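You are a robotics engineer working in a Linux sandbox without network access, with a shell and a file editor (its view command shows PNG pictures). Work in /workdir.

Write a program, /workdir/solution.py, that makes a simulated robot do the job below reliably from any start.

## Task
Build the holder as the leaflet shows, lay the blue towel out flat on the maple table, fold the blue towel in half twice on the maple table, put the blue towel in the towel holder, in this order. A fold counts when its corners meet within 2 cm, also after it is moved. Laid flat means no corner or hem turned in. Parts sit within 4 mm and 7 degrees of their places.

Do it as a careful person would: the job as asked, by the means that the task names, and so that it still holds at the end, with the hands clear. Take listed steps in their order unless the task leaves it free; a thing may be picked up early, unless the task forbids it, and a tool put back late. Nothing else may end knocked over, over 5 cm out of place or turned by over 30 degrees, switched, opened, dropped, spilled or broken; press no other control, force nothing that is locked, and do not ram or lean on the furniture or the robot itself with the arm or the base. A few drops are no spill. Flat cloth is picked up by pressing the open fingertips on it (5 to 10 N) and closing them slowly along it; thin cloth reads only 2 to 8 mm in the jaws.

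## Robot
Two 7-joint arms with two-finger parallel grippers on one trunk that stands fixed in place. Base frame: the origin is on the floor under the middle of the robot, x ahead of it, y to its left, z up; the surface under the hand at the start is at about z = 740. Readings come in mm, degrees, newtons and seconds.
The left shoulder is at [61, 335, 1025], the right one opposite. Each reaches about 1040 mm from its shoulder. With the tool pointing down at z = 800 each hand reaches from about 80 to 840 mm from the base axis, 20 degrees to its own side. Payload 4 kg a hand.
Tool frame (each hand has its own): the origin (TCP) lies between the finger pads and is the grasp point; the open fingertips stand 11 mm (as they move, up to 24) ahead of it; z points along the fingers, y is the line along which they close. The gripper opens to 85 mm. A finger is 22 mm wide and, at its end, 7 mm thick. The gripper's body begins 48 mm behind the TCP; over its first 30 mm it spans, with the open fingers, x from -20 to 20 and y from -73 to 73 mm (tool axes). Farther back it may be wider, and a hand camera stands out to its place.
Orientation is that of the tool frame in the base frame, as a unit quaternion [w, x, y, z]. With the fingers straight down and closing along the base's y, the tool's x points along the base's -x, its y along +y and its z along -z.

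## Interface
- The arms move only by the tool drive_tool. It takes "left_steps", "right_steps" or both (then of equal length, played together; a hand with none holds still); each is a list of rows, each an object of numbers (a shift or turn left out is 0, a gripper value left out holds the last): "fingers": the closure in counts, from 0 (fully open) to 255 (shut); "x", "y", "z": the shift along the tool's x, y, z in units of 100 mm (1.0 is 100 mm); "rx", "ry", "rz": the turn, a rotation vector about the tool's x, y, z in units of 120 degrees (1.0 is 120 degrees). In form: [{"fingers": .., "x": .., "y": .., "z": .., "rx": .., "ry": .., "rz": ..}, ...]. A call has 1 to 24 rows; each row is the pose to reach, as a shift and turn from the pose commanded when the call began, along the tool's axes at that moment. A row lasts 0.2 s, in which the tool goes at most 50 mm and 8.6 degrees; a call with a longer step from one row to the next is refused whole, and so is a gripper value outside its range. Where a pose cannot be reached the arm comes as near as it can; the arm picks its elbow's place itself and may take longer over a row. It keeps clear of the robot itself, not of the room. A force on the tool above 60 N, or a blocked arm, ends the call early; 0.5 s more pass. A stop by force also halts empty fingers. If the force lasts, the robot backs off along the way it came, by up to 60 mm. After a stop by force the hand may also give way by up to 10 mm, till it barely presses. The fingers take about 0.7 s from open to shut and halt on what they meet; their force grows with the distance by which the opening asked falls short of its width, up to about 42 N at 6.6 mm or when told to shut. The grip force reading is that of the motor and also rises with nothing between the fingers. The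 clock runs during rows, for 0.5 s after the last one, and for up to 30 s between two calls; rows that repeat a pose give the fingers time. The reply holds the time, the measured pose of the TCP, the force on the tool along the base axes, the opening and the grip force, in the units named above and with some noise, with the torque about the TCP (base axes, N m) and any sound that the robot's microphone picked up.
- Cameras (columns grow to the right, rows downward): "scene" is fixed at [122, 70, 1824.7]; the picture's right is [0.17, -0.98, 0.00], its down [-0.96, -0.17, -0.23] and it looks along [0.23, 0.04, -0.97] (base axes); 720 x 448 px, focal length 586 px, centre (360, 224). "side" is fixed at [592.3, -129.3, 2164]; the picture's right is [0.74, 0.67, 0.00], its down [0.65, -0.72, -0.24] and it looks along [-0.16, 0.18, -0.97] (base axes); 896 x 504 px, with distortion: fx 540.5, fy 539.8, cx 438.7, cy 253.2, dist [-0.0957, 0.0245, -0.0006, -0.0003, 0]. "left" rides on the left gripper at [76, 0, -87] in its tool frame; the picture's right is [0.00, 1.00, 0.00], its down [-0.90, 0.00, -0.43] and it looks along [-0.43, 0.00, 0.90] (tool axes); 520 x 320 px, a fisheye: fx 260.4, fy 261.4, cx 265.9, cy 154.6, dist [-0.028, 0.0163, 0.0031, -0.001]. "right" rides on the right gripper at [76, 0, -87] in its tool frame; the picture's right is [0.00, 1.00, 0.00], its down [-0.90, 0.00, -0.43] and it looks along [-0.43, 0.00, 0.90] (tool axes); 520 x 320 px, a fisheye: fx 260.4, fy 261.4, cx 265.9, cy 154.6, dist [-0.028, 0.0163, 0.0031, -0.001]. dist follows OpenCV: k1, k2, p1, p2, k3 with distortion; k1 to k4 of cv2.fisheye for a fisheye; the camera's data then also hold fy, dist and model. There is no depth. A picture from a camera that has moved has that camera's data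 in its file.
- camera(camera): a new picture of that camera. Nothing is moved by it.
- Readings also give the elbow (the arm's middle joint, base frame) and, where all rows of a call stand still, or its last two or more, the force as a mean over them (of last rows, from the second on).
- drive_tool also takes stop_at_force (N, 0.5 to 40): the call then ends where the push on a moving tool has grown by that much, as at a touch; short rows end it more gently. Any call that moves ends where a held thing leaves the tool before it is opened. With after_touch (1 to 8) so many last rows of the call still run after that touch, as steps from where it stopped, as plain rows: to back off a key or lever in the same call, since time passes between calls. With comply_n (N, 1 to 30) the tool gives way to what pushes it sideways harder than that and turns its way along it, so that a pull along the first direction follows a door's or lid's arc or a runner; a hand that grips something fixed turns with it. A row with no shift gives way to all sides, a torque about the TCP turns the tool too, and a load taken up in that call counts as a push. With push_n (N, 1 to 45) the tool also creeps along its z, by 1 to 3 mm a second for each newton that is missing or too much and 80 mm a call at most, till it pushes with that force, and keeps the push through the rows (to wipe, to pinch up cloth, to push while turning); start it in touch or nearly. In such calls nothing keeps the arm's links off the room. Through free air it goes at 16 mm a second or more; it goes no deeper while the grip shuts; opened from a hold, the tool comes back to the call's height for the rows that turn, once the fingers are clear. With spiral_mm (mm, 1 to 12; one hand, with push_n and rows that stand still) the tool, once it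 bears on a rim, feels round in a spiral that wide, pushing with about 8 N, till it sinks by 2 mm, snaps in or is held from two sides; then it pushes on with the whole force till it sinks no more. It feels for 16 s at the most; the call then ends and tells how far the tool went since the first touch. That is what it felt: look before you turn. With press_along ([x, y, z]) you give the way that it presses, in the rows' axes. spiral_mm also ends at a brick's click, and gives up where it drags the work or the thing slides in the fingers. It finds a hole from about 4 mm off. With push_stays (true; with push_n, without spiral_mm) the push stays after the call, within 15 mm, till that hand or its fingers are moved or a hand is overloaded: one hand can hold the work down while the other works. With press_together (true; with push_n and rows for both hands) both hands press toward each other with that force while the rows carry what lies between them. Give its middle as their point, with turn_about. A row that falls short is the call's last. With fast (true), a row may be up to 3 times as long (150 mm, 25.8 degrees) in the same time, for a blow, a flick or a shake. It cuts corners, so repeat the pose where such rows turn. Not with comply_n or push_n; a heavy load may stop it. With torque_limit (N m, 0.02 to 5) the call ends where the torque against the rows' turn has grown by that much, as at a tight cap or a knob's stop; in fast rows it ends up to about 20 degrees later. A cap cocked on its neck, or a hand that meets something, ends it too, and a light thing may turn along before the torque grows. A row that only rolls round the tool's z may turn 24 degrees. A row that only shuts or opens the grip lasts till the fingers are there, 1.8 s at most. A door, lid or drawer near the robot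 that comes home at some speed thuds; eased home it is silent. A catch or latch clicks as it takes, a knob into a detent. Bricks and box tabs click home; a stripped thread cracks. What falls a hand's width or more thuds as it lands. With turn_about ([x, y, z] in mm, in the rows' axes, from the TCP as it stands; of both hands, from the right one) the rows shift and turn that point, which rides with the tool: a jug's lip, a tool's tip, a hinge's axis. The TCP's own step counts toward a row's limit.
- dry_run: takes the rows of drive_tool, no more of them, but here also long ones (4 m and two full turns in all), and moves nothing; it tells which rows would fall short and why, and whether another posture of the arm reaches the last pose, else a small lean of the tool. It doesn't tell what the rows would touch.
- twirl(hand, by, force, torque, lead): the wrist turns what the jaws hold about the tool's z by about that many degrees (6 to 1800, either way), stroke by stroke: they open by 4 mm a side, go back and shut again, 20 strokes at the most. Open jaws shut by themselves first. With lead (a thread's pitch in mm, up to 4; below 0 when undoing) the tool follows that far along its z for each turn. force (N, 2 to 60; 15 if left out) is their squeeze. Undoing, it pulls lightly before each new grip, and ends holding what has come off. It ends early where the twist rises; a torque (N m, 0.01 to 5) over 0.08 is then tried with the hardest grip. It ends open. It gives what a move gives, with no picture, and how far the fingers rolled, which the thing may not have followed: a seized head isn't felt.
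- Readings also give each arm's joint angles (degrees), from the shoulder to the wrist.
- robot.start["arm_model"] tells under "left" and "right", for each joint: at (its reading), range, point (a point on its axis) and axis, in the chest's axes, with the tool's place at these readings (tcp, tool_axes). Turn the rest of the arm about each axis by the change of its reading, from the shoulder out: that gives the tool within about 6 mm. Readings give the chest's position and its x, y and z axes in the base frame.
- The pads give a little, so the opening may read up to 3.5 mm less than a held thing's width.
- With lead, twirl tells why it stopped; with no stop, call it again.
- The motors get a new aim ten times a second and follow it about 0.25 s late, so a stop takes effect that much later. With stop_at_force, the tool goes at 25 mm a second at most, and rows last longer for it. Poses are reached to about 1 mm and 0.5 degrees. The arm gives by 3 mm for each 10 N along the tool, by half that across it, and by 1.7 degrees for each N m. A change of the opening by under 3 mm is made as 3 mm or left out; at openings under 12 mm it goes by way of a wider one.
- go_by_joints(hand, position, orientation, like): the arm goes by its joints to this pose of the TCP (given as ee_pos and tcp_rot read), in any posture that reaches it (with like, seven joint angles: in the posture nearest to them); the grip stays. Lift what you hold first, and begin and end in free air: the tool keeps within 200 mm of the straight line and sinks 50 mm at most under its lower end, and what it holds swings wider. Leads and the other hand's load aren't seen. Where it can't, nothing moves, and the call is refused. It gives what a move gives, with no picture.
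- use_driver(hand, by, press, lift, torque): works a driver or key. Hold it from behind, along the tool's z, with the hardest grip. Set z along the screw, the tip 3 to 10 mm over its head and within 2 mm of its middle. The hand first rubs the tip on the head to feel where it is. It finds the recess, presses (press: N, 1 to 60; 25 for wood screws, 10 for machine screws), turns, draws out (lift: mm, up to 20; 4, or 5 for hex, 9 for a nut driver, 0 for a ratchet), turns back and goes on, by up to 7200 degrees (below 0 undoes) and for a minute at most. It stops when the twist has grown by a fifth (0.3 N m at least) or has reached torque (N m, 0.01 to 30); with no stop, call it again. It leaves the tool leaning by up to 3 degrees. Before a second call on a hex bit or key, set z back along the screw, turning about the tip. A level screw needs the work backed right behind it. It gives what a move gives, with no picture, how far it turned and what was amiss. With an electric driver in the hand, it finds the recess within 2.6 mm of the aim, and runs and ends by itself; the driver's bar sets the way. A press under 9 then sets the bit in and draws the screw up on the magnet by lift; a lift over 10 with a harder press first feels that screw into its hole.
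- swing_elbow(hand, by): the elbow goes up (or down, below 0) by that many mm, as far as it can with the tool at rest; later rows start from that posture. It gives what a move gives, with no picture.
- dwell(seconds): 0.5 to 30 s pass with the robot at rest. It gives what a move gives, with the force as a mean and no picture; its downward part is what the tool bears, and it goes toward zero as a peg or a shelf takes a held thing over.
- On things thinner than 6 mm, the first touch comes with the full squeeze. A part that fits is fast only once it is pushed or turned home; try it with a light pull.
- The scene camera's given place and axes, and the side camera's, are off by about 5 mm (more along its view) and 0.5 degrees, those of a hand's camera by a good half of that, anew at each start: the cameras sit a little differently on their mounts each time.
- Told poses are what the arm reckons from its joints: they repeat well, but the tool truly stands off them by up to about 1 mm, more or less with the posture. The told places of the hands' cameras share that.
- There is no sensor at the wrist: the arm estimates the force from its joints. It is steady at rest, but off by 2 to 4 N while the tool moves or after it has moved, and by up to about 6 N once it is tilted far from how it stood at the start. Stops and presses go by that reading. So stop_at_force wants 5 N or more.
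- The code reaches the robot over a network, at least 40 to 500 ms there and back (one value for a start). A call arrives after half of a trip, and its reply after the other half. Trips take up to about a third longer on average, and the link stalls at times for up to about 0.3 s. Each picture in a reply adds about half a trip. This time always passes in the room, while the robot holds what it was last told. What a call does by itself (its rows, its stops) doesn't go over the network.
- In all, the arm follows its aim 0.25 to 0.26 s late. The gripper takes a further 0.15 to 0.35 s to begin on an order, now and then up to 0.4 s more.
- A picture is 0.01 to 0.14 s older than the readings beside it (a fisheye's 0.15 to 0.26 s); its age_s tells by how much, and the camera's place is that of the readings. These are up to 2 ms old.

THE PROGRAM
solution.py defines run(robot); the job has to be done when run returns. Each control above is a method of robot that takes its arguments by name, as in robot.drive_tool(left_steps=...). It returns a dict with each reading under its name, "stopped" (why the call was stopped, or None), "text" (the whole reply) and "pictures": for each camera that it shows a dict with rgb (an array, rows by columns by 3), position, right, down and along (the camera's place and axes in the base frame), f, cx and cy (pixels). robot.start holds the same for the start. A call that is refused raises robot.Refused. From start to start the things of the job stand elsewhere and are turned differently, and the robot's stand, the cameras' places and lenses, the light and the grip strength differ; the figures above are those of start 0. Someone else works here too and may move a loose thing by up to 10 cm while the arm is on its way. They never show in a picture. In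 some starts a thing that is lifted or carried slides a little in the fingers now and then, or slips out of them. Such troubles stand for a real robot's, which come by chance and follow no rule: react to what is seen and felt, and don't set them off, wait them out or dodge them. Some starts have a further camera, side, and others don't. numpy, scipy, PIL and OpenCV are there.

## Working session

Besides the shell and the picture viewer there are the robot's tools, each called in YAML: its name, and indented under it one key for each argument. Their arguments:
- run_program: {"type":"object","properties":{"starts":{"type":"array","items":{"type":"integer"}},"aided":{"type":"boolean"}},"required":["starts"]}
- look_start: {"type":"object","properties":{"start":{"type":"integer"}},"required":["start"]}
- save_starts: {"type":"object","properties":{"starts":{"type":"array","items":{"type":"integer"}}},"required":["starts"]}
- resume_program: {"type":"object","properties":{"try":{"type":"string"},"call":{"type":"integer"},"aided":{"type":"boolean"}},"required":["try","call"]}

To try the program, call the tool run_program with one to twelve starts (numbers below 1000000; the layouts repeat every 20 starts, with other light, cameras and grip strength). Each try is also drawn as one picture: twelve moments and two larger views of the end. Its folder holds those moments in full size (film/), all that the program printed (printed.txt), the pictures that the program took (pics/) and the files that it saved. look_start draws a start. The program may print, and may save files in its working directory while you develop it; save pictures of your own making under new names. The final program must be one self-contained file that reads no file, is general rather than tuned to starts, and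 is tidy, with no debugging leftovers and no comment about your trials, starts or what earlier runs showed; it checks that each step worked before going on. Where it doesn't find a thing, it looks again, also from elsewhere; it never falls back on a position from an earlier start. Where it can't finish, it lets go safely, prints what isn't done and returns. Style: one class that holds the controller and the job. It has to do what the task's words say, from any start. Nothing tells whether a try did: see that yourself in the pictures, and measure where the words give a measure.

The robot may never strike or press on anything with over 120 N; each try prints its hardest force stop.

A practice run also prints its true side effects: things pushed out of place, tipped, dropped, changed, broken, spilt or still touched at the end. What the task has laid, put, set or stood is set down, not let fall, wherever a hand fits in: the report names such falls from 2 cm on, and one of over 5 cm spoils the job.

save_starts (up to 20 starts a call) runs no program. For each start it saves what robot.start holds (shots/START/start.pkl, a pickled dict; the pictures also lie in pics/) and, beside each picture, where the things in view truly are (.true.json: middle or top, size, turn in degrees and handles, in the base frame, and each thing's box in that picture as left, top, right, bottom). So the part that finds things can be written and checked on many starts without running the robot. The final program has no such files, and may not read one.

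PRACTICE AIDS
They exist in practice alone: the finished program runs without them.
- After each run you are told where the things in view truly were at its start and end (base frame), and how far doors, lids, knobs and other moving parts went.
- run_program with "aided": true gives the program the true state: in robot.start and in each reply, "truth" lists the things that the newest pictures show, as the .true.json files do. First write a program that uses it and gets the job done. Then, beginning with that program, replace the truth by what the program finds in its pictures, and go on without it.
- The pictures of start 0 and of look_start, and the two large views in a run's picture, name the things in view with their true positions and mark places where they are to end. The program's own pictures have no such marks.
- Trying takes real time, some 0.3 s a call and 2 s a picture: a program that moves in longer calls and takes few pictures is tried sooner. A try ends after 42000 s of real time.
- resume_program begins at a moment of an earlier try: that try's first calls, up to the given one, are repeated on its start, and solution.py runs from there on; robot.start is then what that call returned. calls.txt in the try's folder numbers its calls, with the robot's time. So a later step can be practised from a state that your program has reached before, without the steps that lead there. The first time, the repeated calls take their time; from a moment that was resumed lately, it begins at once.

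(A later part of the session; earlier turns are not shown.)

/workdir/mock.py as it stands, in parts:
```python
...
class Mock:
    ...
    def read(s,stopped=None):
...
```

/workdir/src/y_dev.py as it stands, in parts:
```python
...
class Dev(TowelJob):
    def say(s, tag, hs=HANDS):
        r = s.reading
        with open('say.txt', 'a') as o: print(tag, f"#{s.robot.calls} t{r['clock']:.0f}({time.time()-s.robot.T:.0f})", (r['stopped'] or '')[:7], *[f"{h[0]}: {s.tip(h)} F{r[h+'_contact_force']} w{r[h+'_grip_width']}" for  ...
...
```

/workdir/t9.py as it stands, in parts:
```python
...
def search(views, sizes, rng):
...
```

run_program:
  starts: [1,4,22,35,54,63]
  aided: true

```text
start 1: the program ran to its end; ended at 333 s after 194 calls; force stops 0; side effects: none; picture: runs/032_start1/film.png
truly, at the start (base frame, mm): towel holder middle [401.0, -213.0, 749.0], turned -108.0 degrees; side slat middle [402.0, 501.0, 782.0], turned -97.0 degrees; side slat middle [397.0, 461.0, 782.0], turned -97.0 degrees; cross slat middle [392.0, 422.0, 786.0], turned -97.0 degrees; blue towel middle [382.0, 136.0, 761.0], its own corners [[458.0, 46.0, 741.0], [402.0, 133.0, 741.0], [352.0, 297.0, 741.0], [470.0, 141.0, 741.0]], 27% lying open; maple table top [585.0, 120.0, 740.0], turned -90.0 degrees; towel holder top [384.0, -208.0, 759.0], turned -108.0 degrees; slat board middle [397.0, 461.0, 754.0], turned -97.0 degrees; towel holder leaflet middle [716.0, 137.0, 873.0], turned -93.0 degrees
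truly, at the end (base frame, mm): towel holder middle [402.0, -212.0, 749.0], turned -107.0 degrees; side slat middle [372.0, -306.0, 777.0], turned -107.0 degrees; side slat middle [431.0, -119.0, 777.0], turned -107.0 degrees; cross slat middle [507.0, -246.0, 793.0], turned -17.0 degrees; blue towel middle [382.0, 136.0, 761.0], its own corners [[458.0, 46.0, 741.0], [402.0, 133.0, 741.0], [352.0, 297.0, 741.0], [470.0, 141.0, 741.0]], 27% lying open; maple table top [585.0, 120.0, 740.0], turned -90.0 degrees; towel holder top [384.0, -207.0, 759.0], turned -107.0 degrees; towel holder leaflet middle [716.0, 137.0, 873.0], turned -93.0 degrees

start 4: the program ran to its end; ended at 526 s after 291 calls; force stops 0; side effects: none; picture: runs/032_start4/film.png
truly, at the start (base frame, mm): towel holder middle [399.0, -226.0, 749.0], turned -64.0 degrees; side slat middle [366.0, 507.0, 782.0], turned -88.0 degrees; side slat middle [367.0, 467.0, 782.0], turned -88.0 degrees; cross slat middle [369.0, 427.0, 786.0], turned -88.0 degrees; blue towel middle [382.0, 136.0, 761.0], its own corners [[458.0, 46.0, 741.0], [402.0, 133.0, 741.0], [352.0, 297.0, 741.0], [470.0, 141.0, 741.0]], 27% lying open; maple table top [585.0, 120.0, 740.0], turned -90.0 degrees; towel holder top [383.0, -234.0, 759.0], turned -64.0 degrees; slat board middle [367.0, 467.0, 754.0], turned -88.0 degrees; towel holder leaflet middle [693.0, 120.0, 873.0], turned -90.0 degrees
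truly, at the end (base frame, mm): towel holder middle [399.0, -225.0, 749.0], turned -65.0 degrees; side slat middle [442.0, -314.0, 777.0], turned -65.0 degrees; side slat middle [357.0, -137.0, 777.0], turned -65.0 degrees; cross slat middle [369.0, 428.0, 786.0], turned -88.0 degrees; blue towel middle [382.0, 136.0, 761.0], its own corners [[458.0, 46.0, 741.0], [402.0, 133.0, 741.0], [352.0, 297.0, 741.0], [470.0, 141.0, 741.0]], 27% lying open; maple table top [585.0, 120.0, 740.0], turned -90.0 degrees; towel holder top [383.0, -233.0, 759.0], turned -65.0 degrees; slat board middle [367.0, 467.0, 754.0], turned -88.0 degrees
FAILED a slat did not go into its place

start 22: the program ran to its end; ended at 292 s after 173 calls; force stops 0; side effects: none; picture: runs/032_start22/film.png
truly, at the start (base frame, mm): towel holder middle [371.0, -204.0, 749.0], turned -99.0 degrees; side slat middle [383.0, 508.0, 782.0], turned -76.0 degrees; side slat middle [392.0, 469.0, 782.0], turned -76.0 degrees; cross slat middle [402.0, 430.0, 786.0], turned -76.0 degrees; blue towel middle [382.0, 136.0, 761.0], its own corners [[458.0, 46.0, 741.0], [402.0, 133.0, 741.0], [352.0, 297.0, 741.0], [470.0, 141.0, 741.0]], 27% lying open; maple table top [585.0, 120.0, 740.0], turned -90.0 degrees; towel holder top [353.0, -201.0, 759.0], turned -99.0 degrees; slat board middle [392.0, 469.0, 754.0], turned -76.0 degrees; towel holder leaflet middle [717.0, 127.0, 873.0], turned -93.0 degrees
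truly, at the end (base frame, mm): towel holder middle [370.0, -211.0, 749.0], turned -101.0 degrees; side slat middle [352.0, -308.0, 777.0], turned -101.0 degrees; side slat middle [388.0, -115.0, 777.0], turned -101.0 degrees; cross slat middle [478.0, -233.0, 793.0], turned -10.0 degrees; blue towel middle [382.0, 136.0, 761.0], its own corners [[458.0, 46.0, 741.0], [402.0, 133.0, 741.0], [352.0, 297.0, 741.0], [470.0, 141.0, 741.0]], 27% lying open; maple table top [585.0, 120.0, 740.0], turned -90.0 degrees; towel holder top [352.0, -208.0, 759.0], turned -101.0 degrees; towel holder leaflet middle [717.0, 127.0, 873.0], turned -93.0 degrees

start 35: the program ran to its end; ended at 218 s after 121 calls; force stops 0; side effects: none; picture: runs/032_start35/film.png
truly, at the start (base frame, mm): towel holder middle [367.0, -256.0, 749.0], turned -93.0 degrees; side slat middle [417.0, 450.0, 782.0], turned -102.0 degrees; side slat middle [409.0, 411.0, 782.0], turned -102.0 degrees; cross slat middle [401.0, 372.0, 786.0], turned -102.0 degrees; blue towel middle [382.0, 86.0, 761.0], its own corners [[458.0, -4.0, 741.0], [402.0, 83.0, 741.0], [352.0, 247.0, 741.0], [470.0, 91.0, 741.0]], 27% lying open; maple table top [585.0, 70.0, 740.0], turned -90.0 degrees; towel holder top [349.0, -256.0, 759.0], turned -93.0 degrees; slat board middle [409.0, 411.0, 754.0], turned -102.0 degrees; towel holder leaflet middle [714.0, 58.0, 873.0], turned -87.0 degrees
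truly, at the end (base frame, mm): towel holder middle [367.0, -256.0, 749.0], turned -93.0 degrees; side slat middle [362.0, -354.0, 777.0], turned -93.0 degrees; side slat middle [371.0, -158.0, 777.0], turned -93.0 degrees; cross slat middle [476.0, -261.0, 793.0], turned -3.0 degrees; blue towel middle [382.0, 86.0, 761.0], its own corners [[458.0, -4.0, 741.0], [402.0, 83.0, 741.0], [352.0, 247.0, 741.0], [470.0, 91.0, 741.0]], 27% lying open; maple table top [585.0, 70.0, 740.0], turned -90.0 degrees; towel holder top [349.0, -255.0, 759.0], turned -93.0 degrees; towel holder leaflet middle [714.0, 58.0, 873.0], turned -87.0 degrees

start 54: the program ran to its end; ended at 291 s after 150 calls; force stops 0; side effects: none; picture: runs/032_start54/film.png
truly, at the start (base frame, mm): towel holder middle [355.0, -202.0, 749.0], turned -91.0 degrees; side slat middle [362.0, 506.0, 782.0], turned -94.0 degrees; side slat middle [359.0, 466.0, 782.0], turned -94.0 degrees; cross slat middle [356.0, 426.0, 786.0], turned -94.0 degrees; blue towel middle [382.0, 136.0, 761.0], its own corners [[458.0, 46.0, 741.0], [402.0, 133.0, 741.0], [352.0, 297.0, 741.0], [470.0, 141.0, 741.0]], 27% lying open; maple table top [585.0, 120.0, 740.0], turned -90.0 degrees; towel holder top [337.0, -202.0, 759.0], turned -91.0 degrees; slat board middle [359.0, 466.0, 754.0], turned -94.0 degrees; towel holder leaflet middle [688.0, 108.0, 873.0], turned -99.0 degrees
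truly, at the end (base frame, mm): towel holder middle [355.0, -202.0, 749.0], turned -91.0 degrees; side slat middle [354.0, -300.0, 777.0], turned -90.0 degrees; side slat middle [356.0, -104.0, 777.0], turned -91.0 degrees; cross slat middle [465.0, -203.0, 793.0], turned 0.0 degrees; blue towel middle [382.0, 136.0, 761.0], its own corners [[458.0, 46.0, 741.0], [402.0, 133.0, 741.0], [352.0, 297.0, 741.0], [470.0, 141.0, 741.0]], 27% lying open; maple table top [585.0, 120.0, 740.0], turned -90.0 degrees; towel holder top [337.0, -202.0, 759.0], turned -91.0 degrees; towel holder leaflet middle [688.0, 108.0, 873.0], turned -99.0 degrees

start 63: the program ran to its end; ended at 846 s after 451 calls; force stops 0; side effects: none; picture: runs/032_start63/film.png
truly, at the start (base frame, mm): towel holder middle [382.0, -221.0, 749.0], turned -105.0 degrees; side slat middle [395.0, 502.0, 782.0], turned -90.0 degrees; side slat middle [395.0, 462.0, 782.0], turned -90.0 degrees; cross slat middle [396.0, 422.0, 786.0], turned -90.0 degrees; blue towel middle [382.0, 136.0, 761.0], its own corners [[458.0, 46.0, 741.0], [402.0, 133.0, 741.0], [352.0, 297.0, 741.0], [470.0, 141.0, 741.0]], 27% lying open; maple table top [585.0, 120.0, 740.0], turned -90.0 degrees; towel holder top [364.0, -216.0, 759.0], turned -105.0 degrees; slat board middle [395.0, 462.0, 754.0], turned -90.0 degrees; towel holder leaflet middle [701.0, 96.0, 873.0], turned -98.0 degrees
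truly, at the end (base frame, mm): towel holder middle [382.0, -221.0, 749.0], turned -105.0 degrees; side slat middle [384.0, 553.0, 753.0], turned 91.0 degrees; side slat middle [356.0, -315.0, 777.0], turned -105.0 degrees; cross slat middle [396.0, 424.0, 786.0], turned -90.0 degrees; blue towel middle [382.0, 136.0, 761.0], its own corners [[458.0, 46.0, 741.0], [402.0, 133.0, 741.0], [352.0, 297.0, 741.0], [470.0, 141.0, 741.0]], 27% lying open; maple table top [585.0, 120.0, 740.0], turned -90.0 degrees; towel holder top [364.0, -216.0, 759.0], turned -105.0 degrees; slat board middle [395.0, 464.0, 754.0], turned -89.0 degrees
FAILED a slat did not go into its place
```

```bash
cd /workdir; cat > sv.sh <<'E'
#!/bin/bash
# sv.sh run start [from] [to]
grep -v "see1\|^hop\|^base\|^none" runs/$(printf %03d $1)_start$2/say.txt | sed 's/ F\[.*\] w/ w/; s/([0-9]*) / /; s/  */ /g; s/\.[0-9]\([] ]\)/\1/g' | cut -c1-110 | sed -n "${3:-1},${4:-200}p"
E
chmod +x sv.sh; for s in 1 22 54; do echo == $s; ./sv.sh 32 $s; done; echo == 4; ./sv.sh 32 4 1 22; echo == 63;  ./sv.sh 32 63 1 45
```

```text
== 1
 see3 0.96 260 [400 501 781] -6 up[-0. -0 10. ] e1 #33 t57 
 see3 0.80 236 [388. 423 784] -6 up[-0 -0 10. ] e1 #33 t57 
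 see3 0.67 260 [395 461. 782] -7 up[ 0. -0. 10.] e1 #33 t57 
rim 18 #42 t80 stopped l: [ 433 -137 789. ] w9.9
swept 6 #45 t87 stopped l: [ 431 -120 782] w9.9
rim 16 #58 t103 stopped l: [ 420 -133 787] w9.9
swept -2 #61 t109 stopped l: [ 431 -120 790. ] w9.9
rim 18 #64 t113 stopped l: [ 432 -137 789] w9.9
swept 6 #67 t120 stopped l: [ 431 -120 782] w9.9
rim 17 #80 t135 stopped l: [ 419 -133 788. ] w9.9
swept 0 #83 t142 stopped l: [ 431. -120 787] w9.9
 see3 0.58 260 [ 431 -136 785. ] -17 up[-0 -0. 10. ] e1 #99 t165 
 see3 0.35 260 [ 409 -182 777] -18 up[-2 -9 -2] e-0 #99 t165 
 see3 0.27 236 [ 408 -245 772] -16 up[2 9 0] e-1 #99 t165 
rim 11 #108 t186 stopped r: [ 385 -293 782] w9.9
swept -3 #111 t192 stopped r: [ 372 -307. 786] w9.9
rim 14 #114 t196 stopped r: [ 371. -289 785] w9.9
swept 6 #117 t202 stopped r: [ 372. -306 779. ] w9.9
 see3 0.93 260 [395 462. 782. ] -6 up[-0. -0 10. ] e1 #132 t223 
 see3 0.79 236 [388 422 784] -6 up[ 0. -0 10. ] e-1 #132 t223 
rim 16 #141 t244 stopped l: [ 433 -138 787. ] w9.9
swept 0 #144 t250 stopped l: [ 430 -119 786] w9.9
rim 15 #147 t254 stopped l: [ 419 -135 786] w9.9
swept 6 #150 t261 stopped l: [ 431 -120 780] w9.9
 see3 0.99 236 [388 422 784] -6 up[ 0 -0 10. ] e1 #166 t282 
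rim 46 #175 t304 stopped l: [ 492 -235 837] w9.9
swept 23 #178 t311 stopped l: [ 507 -238 813] w9.9
== 22
 see3 0.99 260 [382 508 780] 14 up[-0. -0 10. ] e1 #33 t56 
 see3 0.81 236 [397 431 784] 14 up[ 0 -0 10. ] e-1 #33 t56 
 see3 0.72 260 [391 469 782] 14 up[ 0. -0. 10.] e1 #33 t56 
rim 10 #42 t78 stopped l: [ 392 -125 781] w10.0
swept 0 #45 t84 stopped l: [ 386 -106 780] w10.0
rim 9 #48 t88 stopped l: [ 377 -122 780] w10.0
swept 12 #51 t94 l: [ 387 -106 768] w10.0
rim 11 #66 t121 stopped r: [ 366 -283 782] w10.0
swept 12 #69 t128 stopped r: [ 356 -299 770] w10.0
 see3 0.96 260 [392 470 780] 14 up[ 0 -0 10. ] e1 #82 t145 
 see3 0.78 236 [404 432. 783] 14 up[-0 -0 10. ] e1 #82 t145 
rim 20 #92 t167 stopped l: [ 391 -124. 791] w10.0
swept 6 #95 t174 stopped l: [ 387 -106 784] w10.0
rim 22 #108 t192 stopped l: [ 379 -122 793. ] w10.0
swept 6 #111 t199 stopped l: [ 389. -106 786] w10.0
rim 20 #124 t215 stopped l: [ 392 -124 791] w10.0
swept 6 #127 t222 stopped l: [ 388 -106 785] w10.0
 see3 0.96 236 [404 435 784] 14 up[ 0 -0 10. ] e1 #141 t239 
rim 45 #150 t260 stopped l: [ 463 -211 836] w10.0
swept 24 #153 t267 stopped l: [ 480 -215 812] w10.0
== 54
 see3 0.80 260 [360 506 782] -4 up[ 0. -0 10. ] e1 #34 t68 
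 see3 0.75 236 [360 428 784] -4 up[ 0. -0 10. ] e1 #34 t68 
 see3 0.58 260 [358 466 780] -4 up[-0 -0 10. ] e1 #34 t68 
rim 11 #43 t91 stopped l: [ 364. -120 782] w10.0
swept 0 #46 t98 stopped l: [ 356 -102 781] w10.0
rim 10 #49 t102 stopped l: [ 349 -119 781] w10.0
swept 0 #52 t109 stopped l: [ 358 -101 781] w10.0
rim 10 #55 t112 stopped l: [ 364 -120 781] w10.0
swept 0 #58 t120 stopped l: [ 356 -102 780] w10.0
rim 9 #61 t123 stopped l: [ 350 -120 780] w10.0
swept 0 #64 t130 stopped l: [ 358 -102 779] w10.0
 see3 0.49 260 [ 363 -120 787] -0 up[ 0 -0 10. ] e1 #80 t156 
 see3 0.37 260 [ 364 -171 778] -2 up[-0 -9 -2. ] e-1 #80 t156 
 see3 0.28 236 [ 372 -232 767] 2 up[-0 9 3] e1 #80 t156 
rim 10 #89 t177 stopped r: [ 361 -282 781] w10.0
swept 12 #92 t184 stopped r: [ 355 -300 769] w10.0
 see3 0.80 236 [352 427 784] -4 up[ 0. -0. 10.] e1 #105 t203 
 see3 0.74 260 [357 467 781] -4 up[ 0. -0 10. ] e1 #105 t203 
rim 16 #115 t226 stopped l: [ 365. -120 787] w10.0
swept 12 #118 t233 l: [ 356 -103. 775] w10.0
 see3 0.87 236 [357 427 783] -4 up[-0. -0 10. ] e-1 #130 t251 
rim 45 #139 t272 stopped l: [ 448 -208 836] w10.0
swept 24 #142 t280 stopped l: [ 464 -209 812] w10.0
== 4
 see3 0.86 260 [364 507 782] 2 up[ 0. -0 10. ] e1 #31 t60 
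 see3 0.76 236 [373 428 785. ] 2 up[ 0. -0 10. ] e1 #31 t60 
 see3 0.62 260 [365 467. 783] 2 up[ 0 -0 10. ] e1 #31 t60 
rim 12 #40 t84 stopped l: [ 370 -149 783] w10.1
swept 0 #43 t91 stopped l: [ 355 -136 783] w10.1
rim 12 #46 t95 stopped l: [ 357 -156 783] w10.1
swept 0 #49 t102 stopped l: [ 356 -137 782] w10.1
rim 11 #52 t106 stopped l: [ 371 -148 782] w10.1
swept 6 #55 t114 stopped l: [ 356 -137 776] w10.1
rim 10 #68 t132 stopped l: [ 358. -155 781] w10.1
swept 12 #71 t140 l: [ 356 -137 769] w10.1
rim 12 #86 t170 stopped r: [ 442 -295 783] w10.1
swept 12 #89 t178 stopped r: [ 441 -313 771] w10.1
 see3 0.86 260 [366 467 781] 2 up[-0. -0 10. ] e1 #102 t199 
 see3 0.77 236 [365 427 784] 2 up[ 0. -0 10. ] e1 #102 t199 
rim 12 #111 t223 stopped l: [ 370 -149. 783] w10.1
swept 12 #114 t230 l: [ 356 -137 771] w10.1
 see3 0.97 236 [372 428 784] 2 up[ 0. -0 10. ] e-1 #126 t249 
 see3 0.97 236 [371 428 783] 2 up[-0. -0 10. ] e1 #135 t264 
 see3 1.00 236 [364 427 783] 2 up[ 0 -0 10. ] e1 #144 t279 
 see3 1.00 236 [371 428 783] 2 up[-0 -0 10. ] e-1 #159 t305 
 see3 1.00 236 [371 428 784] 2 up[-0 -0 10. ] e1 #168 t320 
== 63
 see3 0.95 260 [393 503. 781] 1 up[-0. -0 10. ] e1 #33 t65 
 see3 0.78 236 [394. 421 780] 1 up[-0 -0 10. ] e-1 #33 t65 
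 see3 0.71 260 [393 462 782] 0 up[-0. -0 10. ] e1 #33 t65 
SLIPPED #38 t78 stopped l: [393 503 854] w0.0
 see3 0.93 260 [393 463 782] 1 up[ 0. -0 10. ] e1 #49 t94 
 see3 0.93 260 [383 551 752] -2 up[ 0 9 -2] e1 #49 t94 
 see3 0.77 236 [390 423. 785. ] 0 up[ 0 -0 10. ] e-1 #49 t94 
rim 17 #58 t118 stopped l: [ 408 -145 788] w10.0
swept 1 #61 t125 stopped l: [ 405 -126. 786] w10.0
rim 17 #64 t130 stopped l: [ 395 -140. 788] w10.0
swept 0 #67 t137 stopped l: [ 406 -127. 787] w10.0
rim 16 #70 t141 stopped l: [ 409 -144 787] w10.0
swept 12 #73 t149 l: [ 406 -126 774] w10.0
rim 19 #88 t179 stopped r: [ 368 -300 790. ] w10.0
swept 6 #91 t187 stopped r: [ 356 -316. 783] w10.0
rim 17 #104 t205 stopped r: [ 354 -297 788] w10.0
swept 1 #107 t212 stopped r: [ 357 -315 787] w10.0
rim 16 #110 t216 stopped r: [ 369. -300 787] w10.0
swept 0 #113 t223 stopped r: [ 356 -315 787] w10.0
rim 15 #116 t228 stopped r: [ 353 -297 786] w10.0
swept -2 #119 t235 stopped r: [ 359 -315 788] w10.0
 see3 0.51 236 [ 322 -541 766] 0 up[-0. 7 -6] e-1 #134 t256 
 see3 0.54 260 [ 368 -299 785] -15 up[ 0. 0 10. ] e1 #134 t256 
 see3 0.37 260 [ 376 -247 776] -14 up[ 2 9 -2] e1 #134 t256 
rim 16 #143 t279 stopped r: [ 368 -300 787] w10.0
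swept 0 #146 t286 stopped r: [ 357 -315 787. ] w10.0
rim 15 #149 t290 stopped r: [ 355 -298 786] w10.0
swept 0 #152 t297 stopped r: [ 357. -314 785] w10.0
rim 14 #155 t301 stopped r: [ 370. -301 785] w10.0
swept 0 #158 t308 stopped r: [ 356 -315 785] w10.0
rim 13 #161 t312 stopped r: [ 356 -297 784] w10.0
swept 0 #164 t320 stopped r: [ 357 -315 784] w10.0
 see3 0.49 260 [ 263 -543 757] -0 up[-0. 9 -4. ] e-1 #179 t341 
 see3 0.54 260 [ 364 -299 786] -15 up[ 0. 0 10. ] e1 #179 t341 
 see3 0.36 236 [ 379 -244 802] -16 up[ 2 9 -1] e-1 #179 t341 
rim 9 #188 t365 stopped r: [ 368 -301 780] w10.0
swept 0 #191 t372 stopped r: [ 357. -315 780] w10.0
rim 8 #194 t376 stopped r: [ 354 -297 779] w10.0
swept 12 #197 t384 stopped r: [ 357 -315 767] w10.0
 see3 1.18 260 [384 551 752] -2 up[ 0 9 -2] e1 #210 t405 
 see3 0.53 236 [394 423 784] 1 up[ 0. 0 -10. ] e1 #210 t405 
 see3 1.17 260 [383 552. 752] -2 up[ 0 9 -2] e1 #226 t435 
 see3 0.56 236 [394 423 785] 1 up[ 0. -0. 10.] e-1 #226 t435 
 see3 1.17 260 [383 551 752] -2 up[ 0 9 -2] e1 #242 t466 
 see3 0.55 236 [394 423 785] 0 up[ 0 -0. 10. ] e-1 #242 t466 
```

```bash
cd /workdir; for s in 1 4 22 35 54 63; do echo $s $(grep "^base" runs/032_start$s/say.txt | head -5 | sed 's/#.* \([lr]\):.*/\1;/; s/base//'); cat runs/032_start$s/mount.txt | python -c "import sys,numpy as np;print({k:np.round(v,2).tolist() for k,v in eval(sys.stdin.read()).items()})"; done; grep -A40 "^#44 " runs/032_start54/log.txt | grep "^#\|left_ee\|left_tcp\|left_contact\|left_ft" | cut -c1-150; sed -n 4,22p runs/032_start1/say.txt | grep "^hop\|swept" | cut -c1-110
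```

```text
1 [ 402.1 -213.3] -17.26 l; [ 401.8 -213.8] -17.28 r; [ 402.1 -213.7] -17.26 l; [ 400.9 -213.5] -17.14 l;
{'left': [0.04, 0.79, 1.28, -0.12, 0.37, -0.27], 'right': [2.82, 0.39, -1.16, 0.05, 0.05, -0.2]}
4 [ 398.9 -225.6] 25.52 l; [ 399.6 -225.6] 25.35 r; [ 398.9 -225.4] 25.37 l;
{'left': [1.49, 1.8, 4.79, -0.26, 0.1, -0.32], 'right': [2.28, 1.7, 2.87, -0.2, 0.0, -0.1]}
22 [ 371.4 -203.5] -9.34 l; [ 371.6 -202.2] -9.09 r; [ 372.1 -203. ] -9.20 l; [ 370.7 -203.8] -9.26 l;
{'left': [-0.11, -0.6, 1.1, 0.08, -0.05, -0.26], 'right': [2.72, 2.52, 2.32, -0.28, 0.13, -0.3]}
35 [ 367.2 -256.6] -2.77 l; [ 366.5 -255.8] -2.78 r; [ 367.3 -256. ] -2.77 l; [ 366.5 -256. ] -2.67 l;
{'left': [-0.84, -0.38, -1.47, 0.2, 0.01, 0.13], 'right': [0.28, 2.42, -1.12, 0.33, -0.07, -0.13]}
54 [ 356.4 -200.7] -0.48 l; [ 356. -202.1] -0.45 r; [ 356.6 -201. ] -0.25 l; [ 355.3 -201.3] -0.40 l;
{'left': [-2.71, 2.76, -1.57, -0.06, 0.1, -0.16], 'right': [-0.42, 0.02, 2.53, -0.3, -0.04, -0.31]}
63 [ 380.7 -220.9] -15.27 l; [ 382.6 -220.9] -15.12 r; [ 382.8 -220.8] -15.12 r; [ 382.6 -221.1] -15.10 r;
{'left': [-0.91, 0.72, -0.39, -0.15, 0.19, 0.06], 'right': [-1.49, 2.17, -3.01, -0.02, 0.16, -0.16]}
#44 play {} clock: 92.3
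left_ee_pos: [364.6, -119.6, 809.9]
left_tcp_rot: [0.002, 1.0, -0.001, 0.002]
left_contact_force: [0.8, -1.7, 0.1]
left_ft_torque: [0.11, 0.28, -0.03]
#45 play {} clock: 97.1
left_ee_pos: [356.0, -101.8, 806.0]
left_tcp_rot: [0.001, 1.0, -0.005, 0.027]
left_contact_force: [1.9, -1.7, 1.2]
left_ft_torque: [0.2, 0.24, 0.02]
#46 play {'stop_at_force': 9} clock: 98.4
swept 6.7 #45 t87(197) stopped l: [ 431.3 -120.2  782.3] F[0.8, 1.5, -0.2] w9.9
hop 3.5 6.9 #47 t89(204) stopped l: [ 434.  -120.8  782.1] F[0.8, 0.6, -0.1] w9.9
hop 6.0 6.7 #49 t92(211) stopped l: [ 437.1 -121.8  782.3] F[-0.7, 1.5, 0.1] w9.9
hop 8.5 6.8 #51 t94(220) stopped l: [ 439.4 -121.9  782.2] F[-0.2, 0.5, -0.3] w9.9
hop 11.0 6.8 #53 t96(227) stopped l: [ 441.4 -123.2  782.2] F[0.1, 2.3, -1.3] w9.9
hop 13.5 6.8 #55 t99(234) stopped l: [ 443.4 -123.7  782.2] F[0.7, 1.6, -1.8] w9.9
swept -2.3 #61 t109(264) stopped l: [ 431.2 -120.4  790. ] F[0.2, 0.3, 1.5] w9.9
swept 6.5 #67 t120(295) stopped l: [ 431.2 -120.2  782.6] F[1.5, 0.1, -0.3] w9.9
hop 3.5 6.4 #69 t122(302) stopped l: [ 434.1 -120.8  782.7] F[-0.9, 2.0, 0.6] w9.9
hop 6.0 6.5 #71 t124(309) stopped l: [ 437.2 -121.8  782.6] F[-0.4, 1.0, -0.4] w9.9
hop 8.5 6.3 #73 t127(316) stopped l: [ 440.3 -122.4  782.8] F[-0.5, 1.4, 1.6] w9.9
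hop 11.0 6.6 #75 t129(323) stopped l: [ 440.9 -122.8  782.5] F[-0.2, -0.6, -1.2] w9.9
```

```bash
cd /workdir; cat > lg.py <<'E'
import sys,re,numpy as np
from scipy.spatial.transform import Rotation as R
run,st,a,b=map(int,sys.argv[1:5]); hs=sys.argv[5:] or ['left']
for blk in re.split(r'(?m)^(?=#\d+ )',open(f'/workdir/runs/{run:03d}_start{st}/log.txt').read())[1:]:
    n=int(blk.split()[0][1:])
    if not a<=n<=b: continue
    g=lambda k:eval(re.search(k+r': (.*)',blk).group(1)); o=[]
    for h in hs:
        M=R.from_quat(np.roll(g(h+'_tcp_rot'),-1)).as_matrix(); y,r,p=R.from_matrix(M*[-1,1,-1]).as_euler('ZXY',degrees=True)
        o.append(f"{h[0]}{(g(h+'_ee_pos')+24*M[:,2]).round().astype(int).tolist()} {y:.0f},{-p:.0f},{r:.0f} F{np.round(g(h+'_contact_force')).astype(int).tolist()} w{g(h+'_grip_width')}".replace(', ',','))
    extra=[l[:130] for l in blk.split('\n')[1:] if l and not l.startswith(('left_','right_','chest'))]
    print(n,re.search(r'\{(.*?)\}',blk).group(1).replace("'",'')[:22],g('clock'),*o,*extra)
E
python lg.py 32 63 211 220
```

```text
211  410.3 l[352,557,901] -2,0,-13 F[1,0,2] w74.0 left joints allow a turn about the tool's z of: [360.0, -110.0]
212  411.8 l[352,557,766] -2,0,-13 F[0,1,0] w74.0 left joints allow a turn about the tool's z of: [360.0, -100.0]
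213 stop_at_force: 10 413.9 l[353,554,749] -2,0,-14 F[0,0,3] w74.4 left joints allow a turn about the tool's z of: [360.0, -100.0] stopped in row 3 (left hand): the force on the tool changed by as much as was asked; the commanded pose now lies on the row's line
214  414.9 l[353,553,752] -2,0,-13 F[1,0,1] w74.0 left joints allow a turn about the tool's z of: [360.0, -100.0]
215  416.4 l[353,554,752] -2,0,-13 F[1,0,1] w74.0 left joints allow a turn about the tool's z of: [360.0, -100.0]
216  417.8 l[353,567,812] -2,0,-13 F[1,0,-1] w74.0 left joints allow a turn about the tool's z of: [360.0, -110.0]
217  419.0 l[352,567,900] -2,0,-13 F[2,0,-1] w74.0 left joints allow a turn about the tool's z of: [360.0, -110.0]
218  424.6 l[426,551,1026] -180,-11,-1 F[2,-2,0] w85.2 left joints allow a turn about the tool's z of: [140.0, -220.0]
220  429.9 l[379,448,900] -93,-31,0 F[0,1,0] w85.2 left joints allow a turn about the tool's z of: [340.0, -180.0]
```

```bash
cd /workdir; python lg.py 32 63 243 249 | sed 's/left joints allow.*\]//'; ./sv.sh 32 63 46 60
```

```text
243  470.8 l[383,552,901] 178,-0,-0 F[2,1,1] w0.0 
244  472.2 l[383,552,778] 178,0,-0 F[1,1,0] w0.0 
245 stop_at_force: 6 474.5 l[383,553,758] 178,-0,-0 F[2,0,0] w0.0  stopped in row 7 (left hand): the force on the tool changed by as much as was asked; the commanded pose now lies on the row's line
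246 push_n: 5 477.1 l[385,599,748] 178,-0,-0 F[2,1,1] w0.0 
247  478.2 l[385,598,789] 178,-0,-0 F[2,2,-1] w0.0 
248  479.6 l[385,599,901] 178,-0,-0 F[0,3,0] w0.0 
249  481.4 l[426,552,1026] 180,-11,-0 F[1,-2,0] w85.2 
 see3 1.13 260 [383 552 752] -2 up[ 0 9 -2] e1 #257 t492 
 see3 0.56 236 [393 423 785] 1 up[ -0. 0 -10. ] e-1 #257 t492 
 see3 1.16 260 [383 552 752] -2 up[ 0 9 -2] e1 #273 t522 
 see3 0.54 236 [392 423. 785. ] 1 up[ -0. 0 -10. ] e-1 #273 t522 
 see3 1.17 260 [383 552 752] -2 up[ 0 9 -2] e1 #289 t552 
 see3 0.55 236 [393 423 785] 1 up[ 0. 0 -10. ] e-1 #289 t552 
 see3 1.17 260 [383 552 752] -2 up[ 0 9 -2] e1 #304 t578 
 see3 0.57 236 [393 423. 784] 1 up[-0. -0 10. ] e-1 #304 t578 
 see3 1.16 260 [383 552 752] -2 up[ 0 9 -2] e1 #320 t608 
 see3 0.55 236 [394 423. 784] 1 up[ -0 0. -10. ] e1 #320 t608 
 see3 1.17 260 [384. 552 752] -2 up[ 0 9 -2] e1 #336 t637 
 see3 0.56 236 [376 423 785] 1 up[ -0 0 -10. ] e1 #336 t637 
 see3 1.19 260 [383 552 752] -2 up[ 0 9 -2] e1 #351 t663 
 see3 0.57 236 [394 423 785. ] 0 up[ -0 0 -10. ] e-1 #351 t663 
 see3 1.16 260 [383 552 751] -2 up[ 0 9 -2] e1 #367 t693 
```

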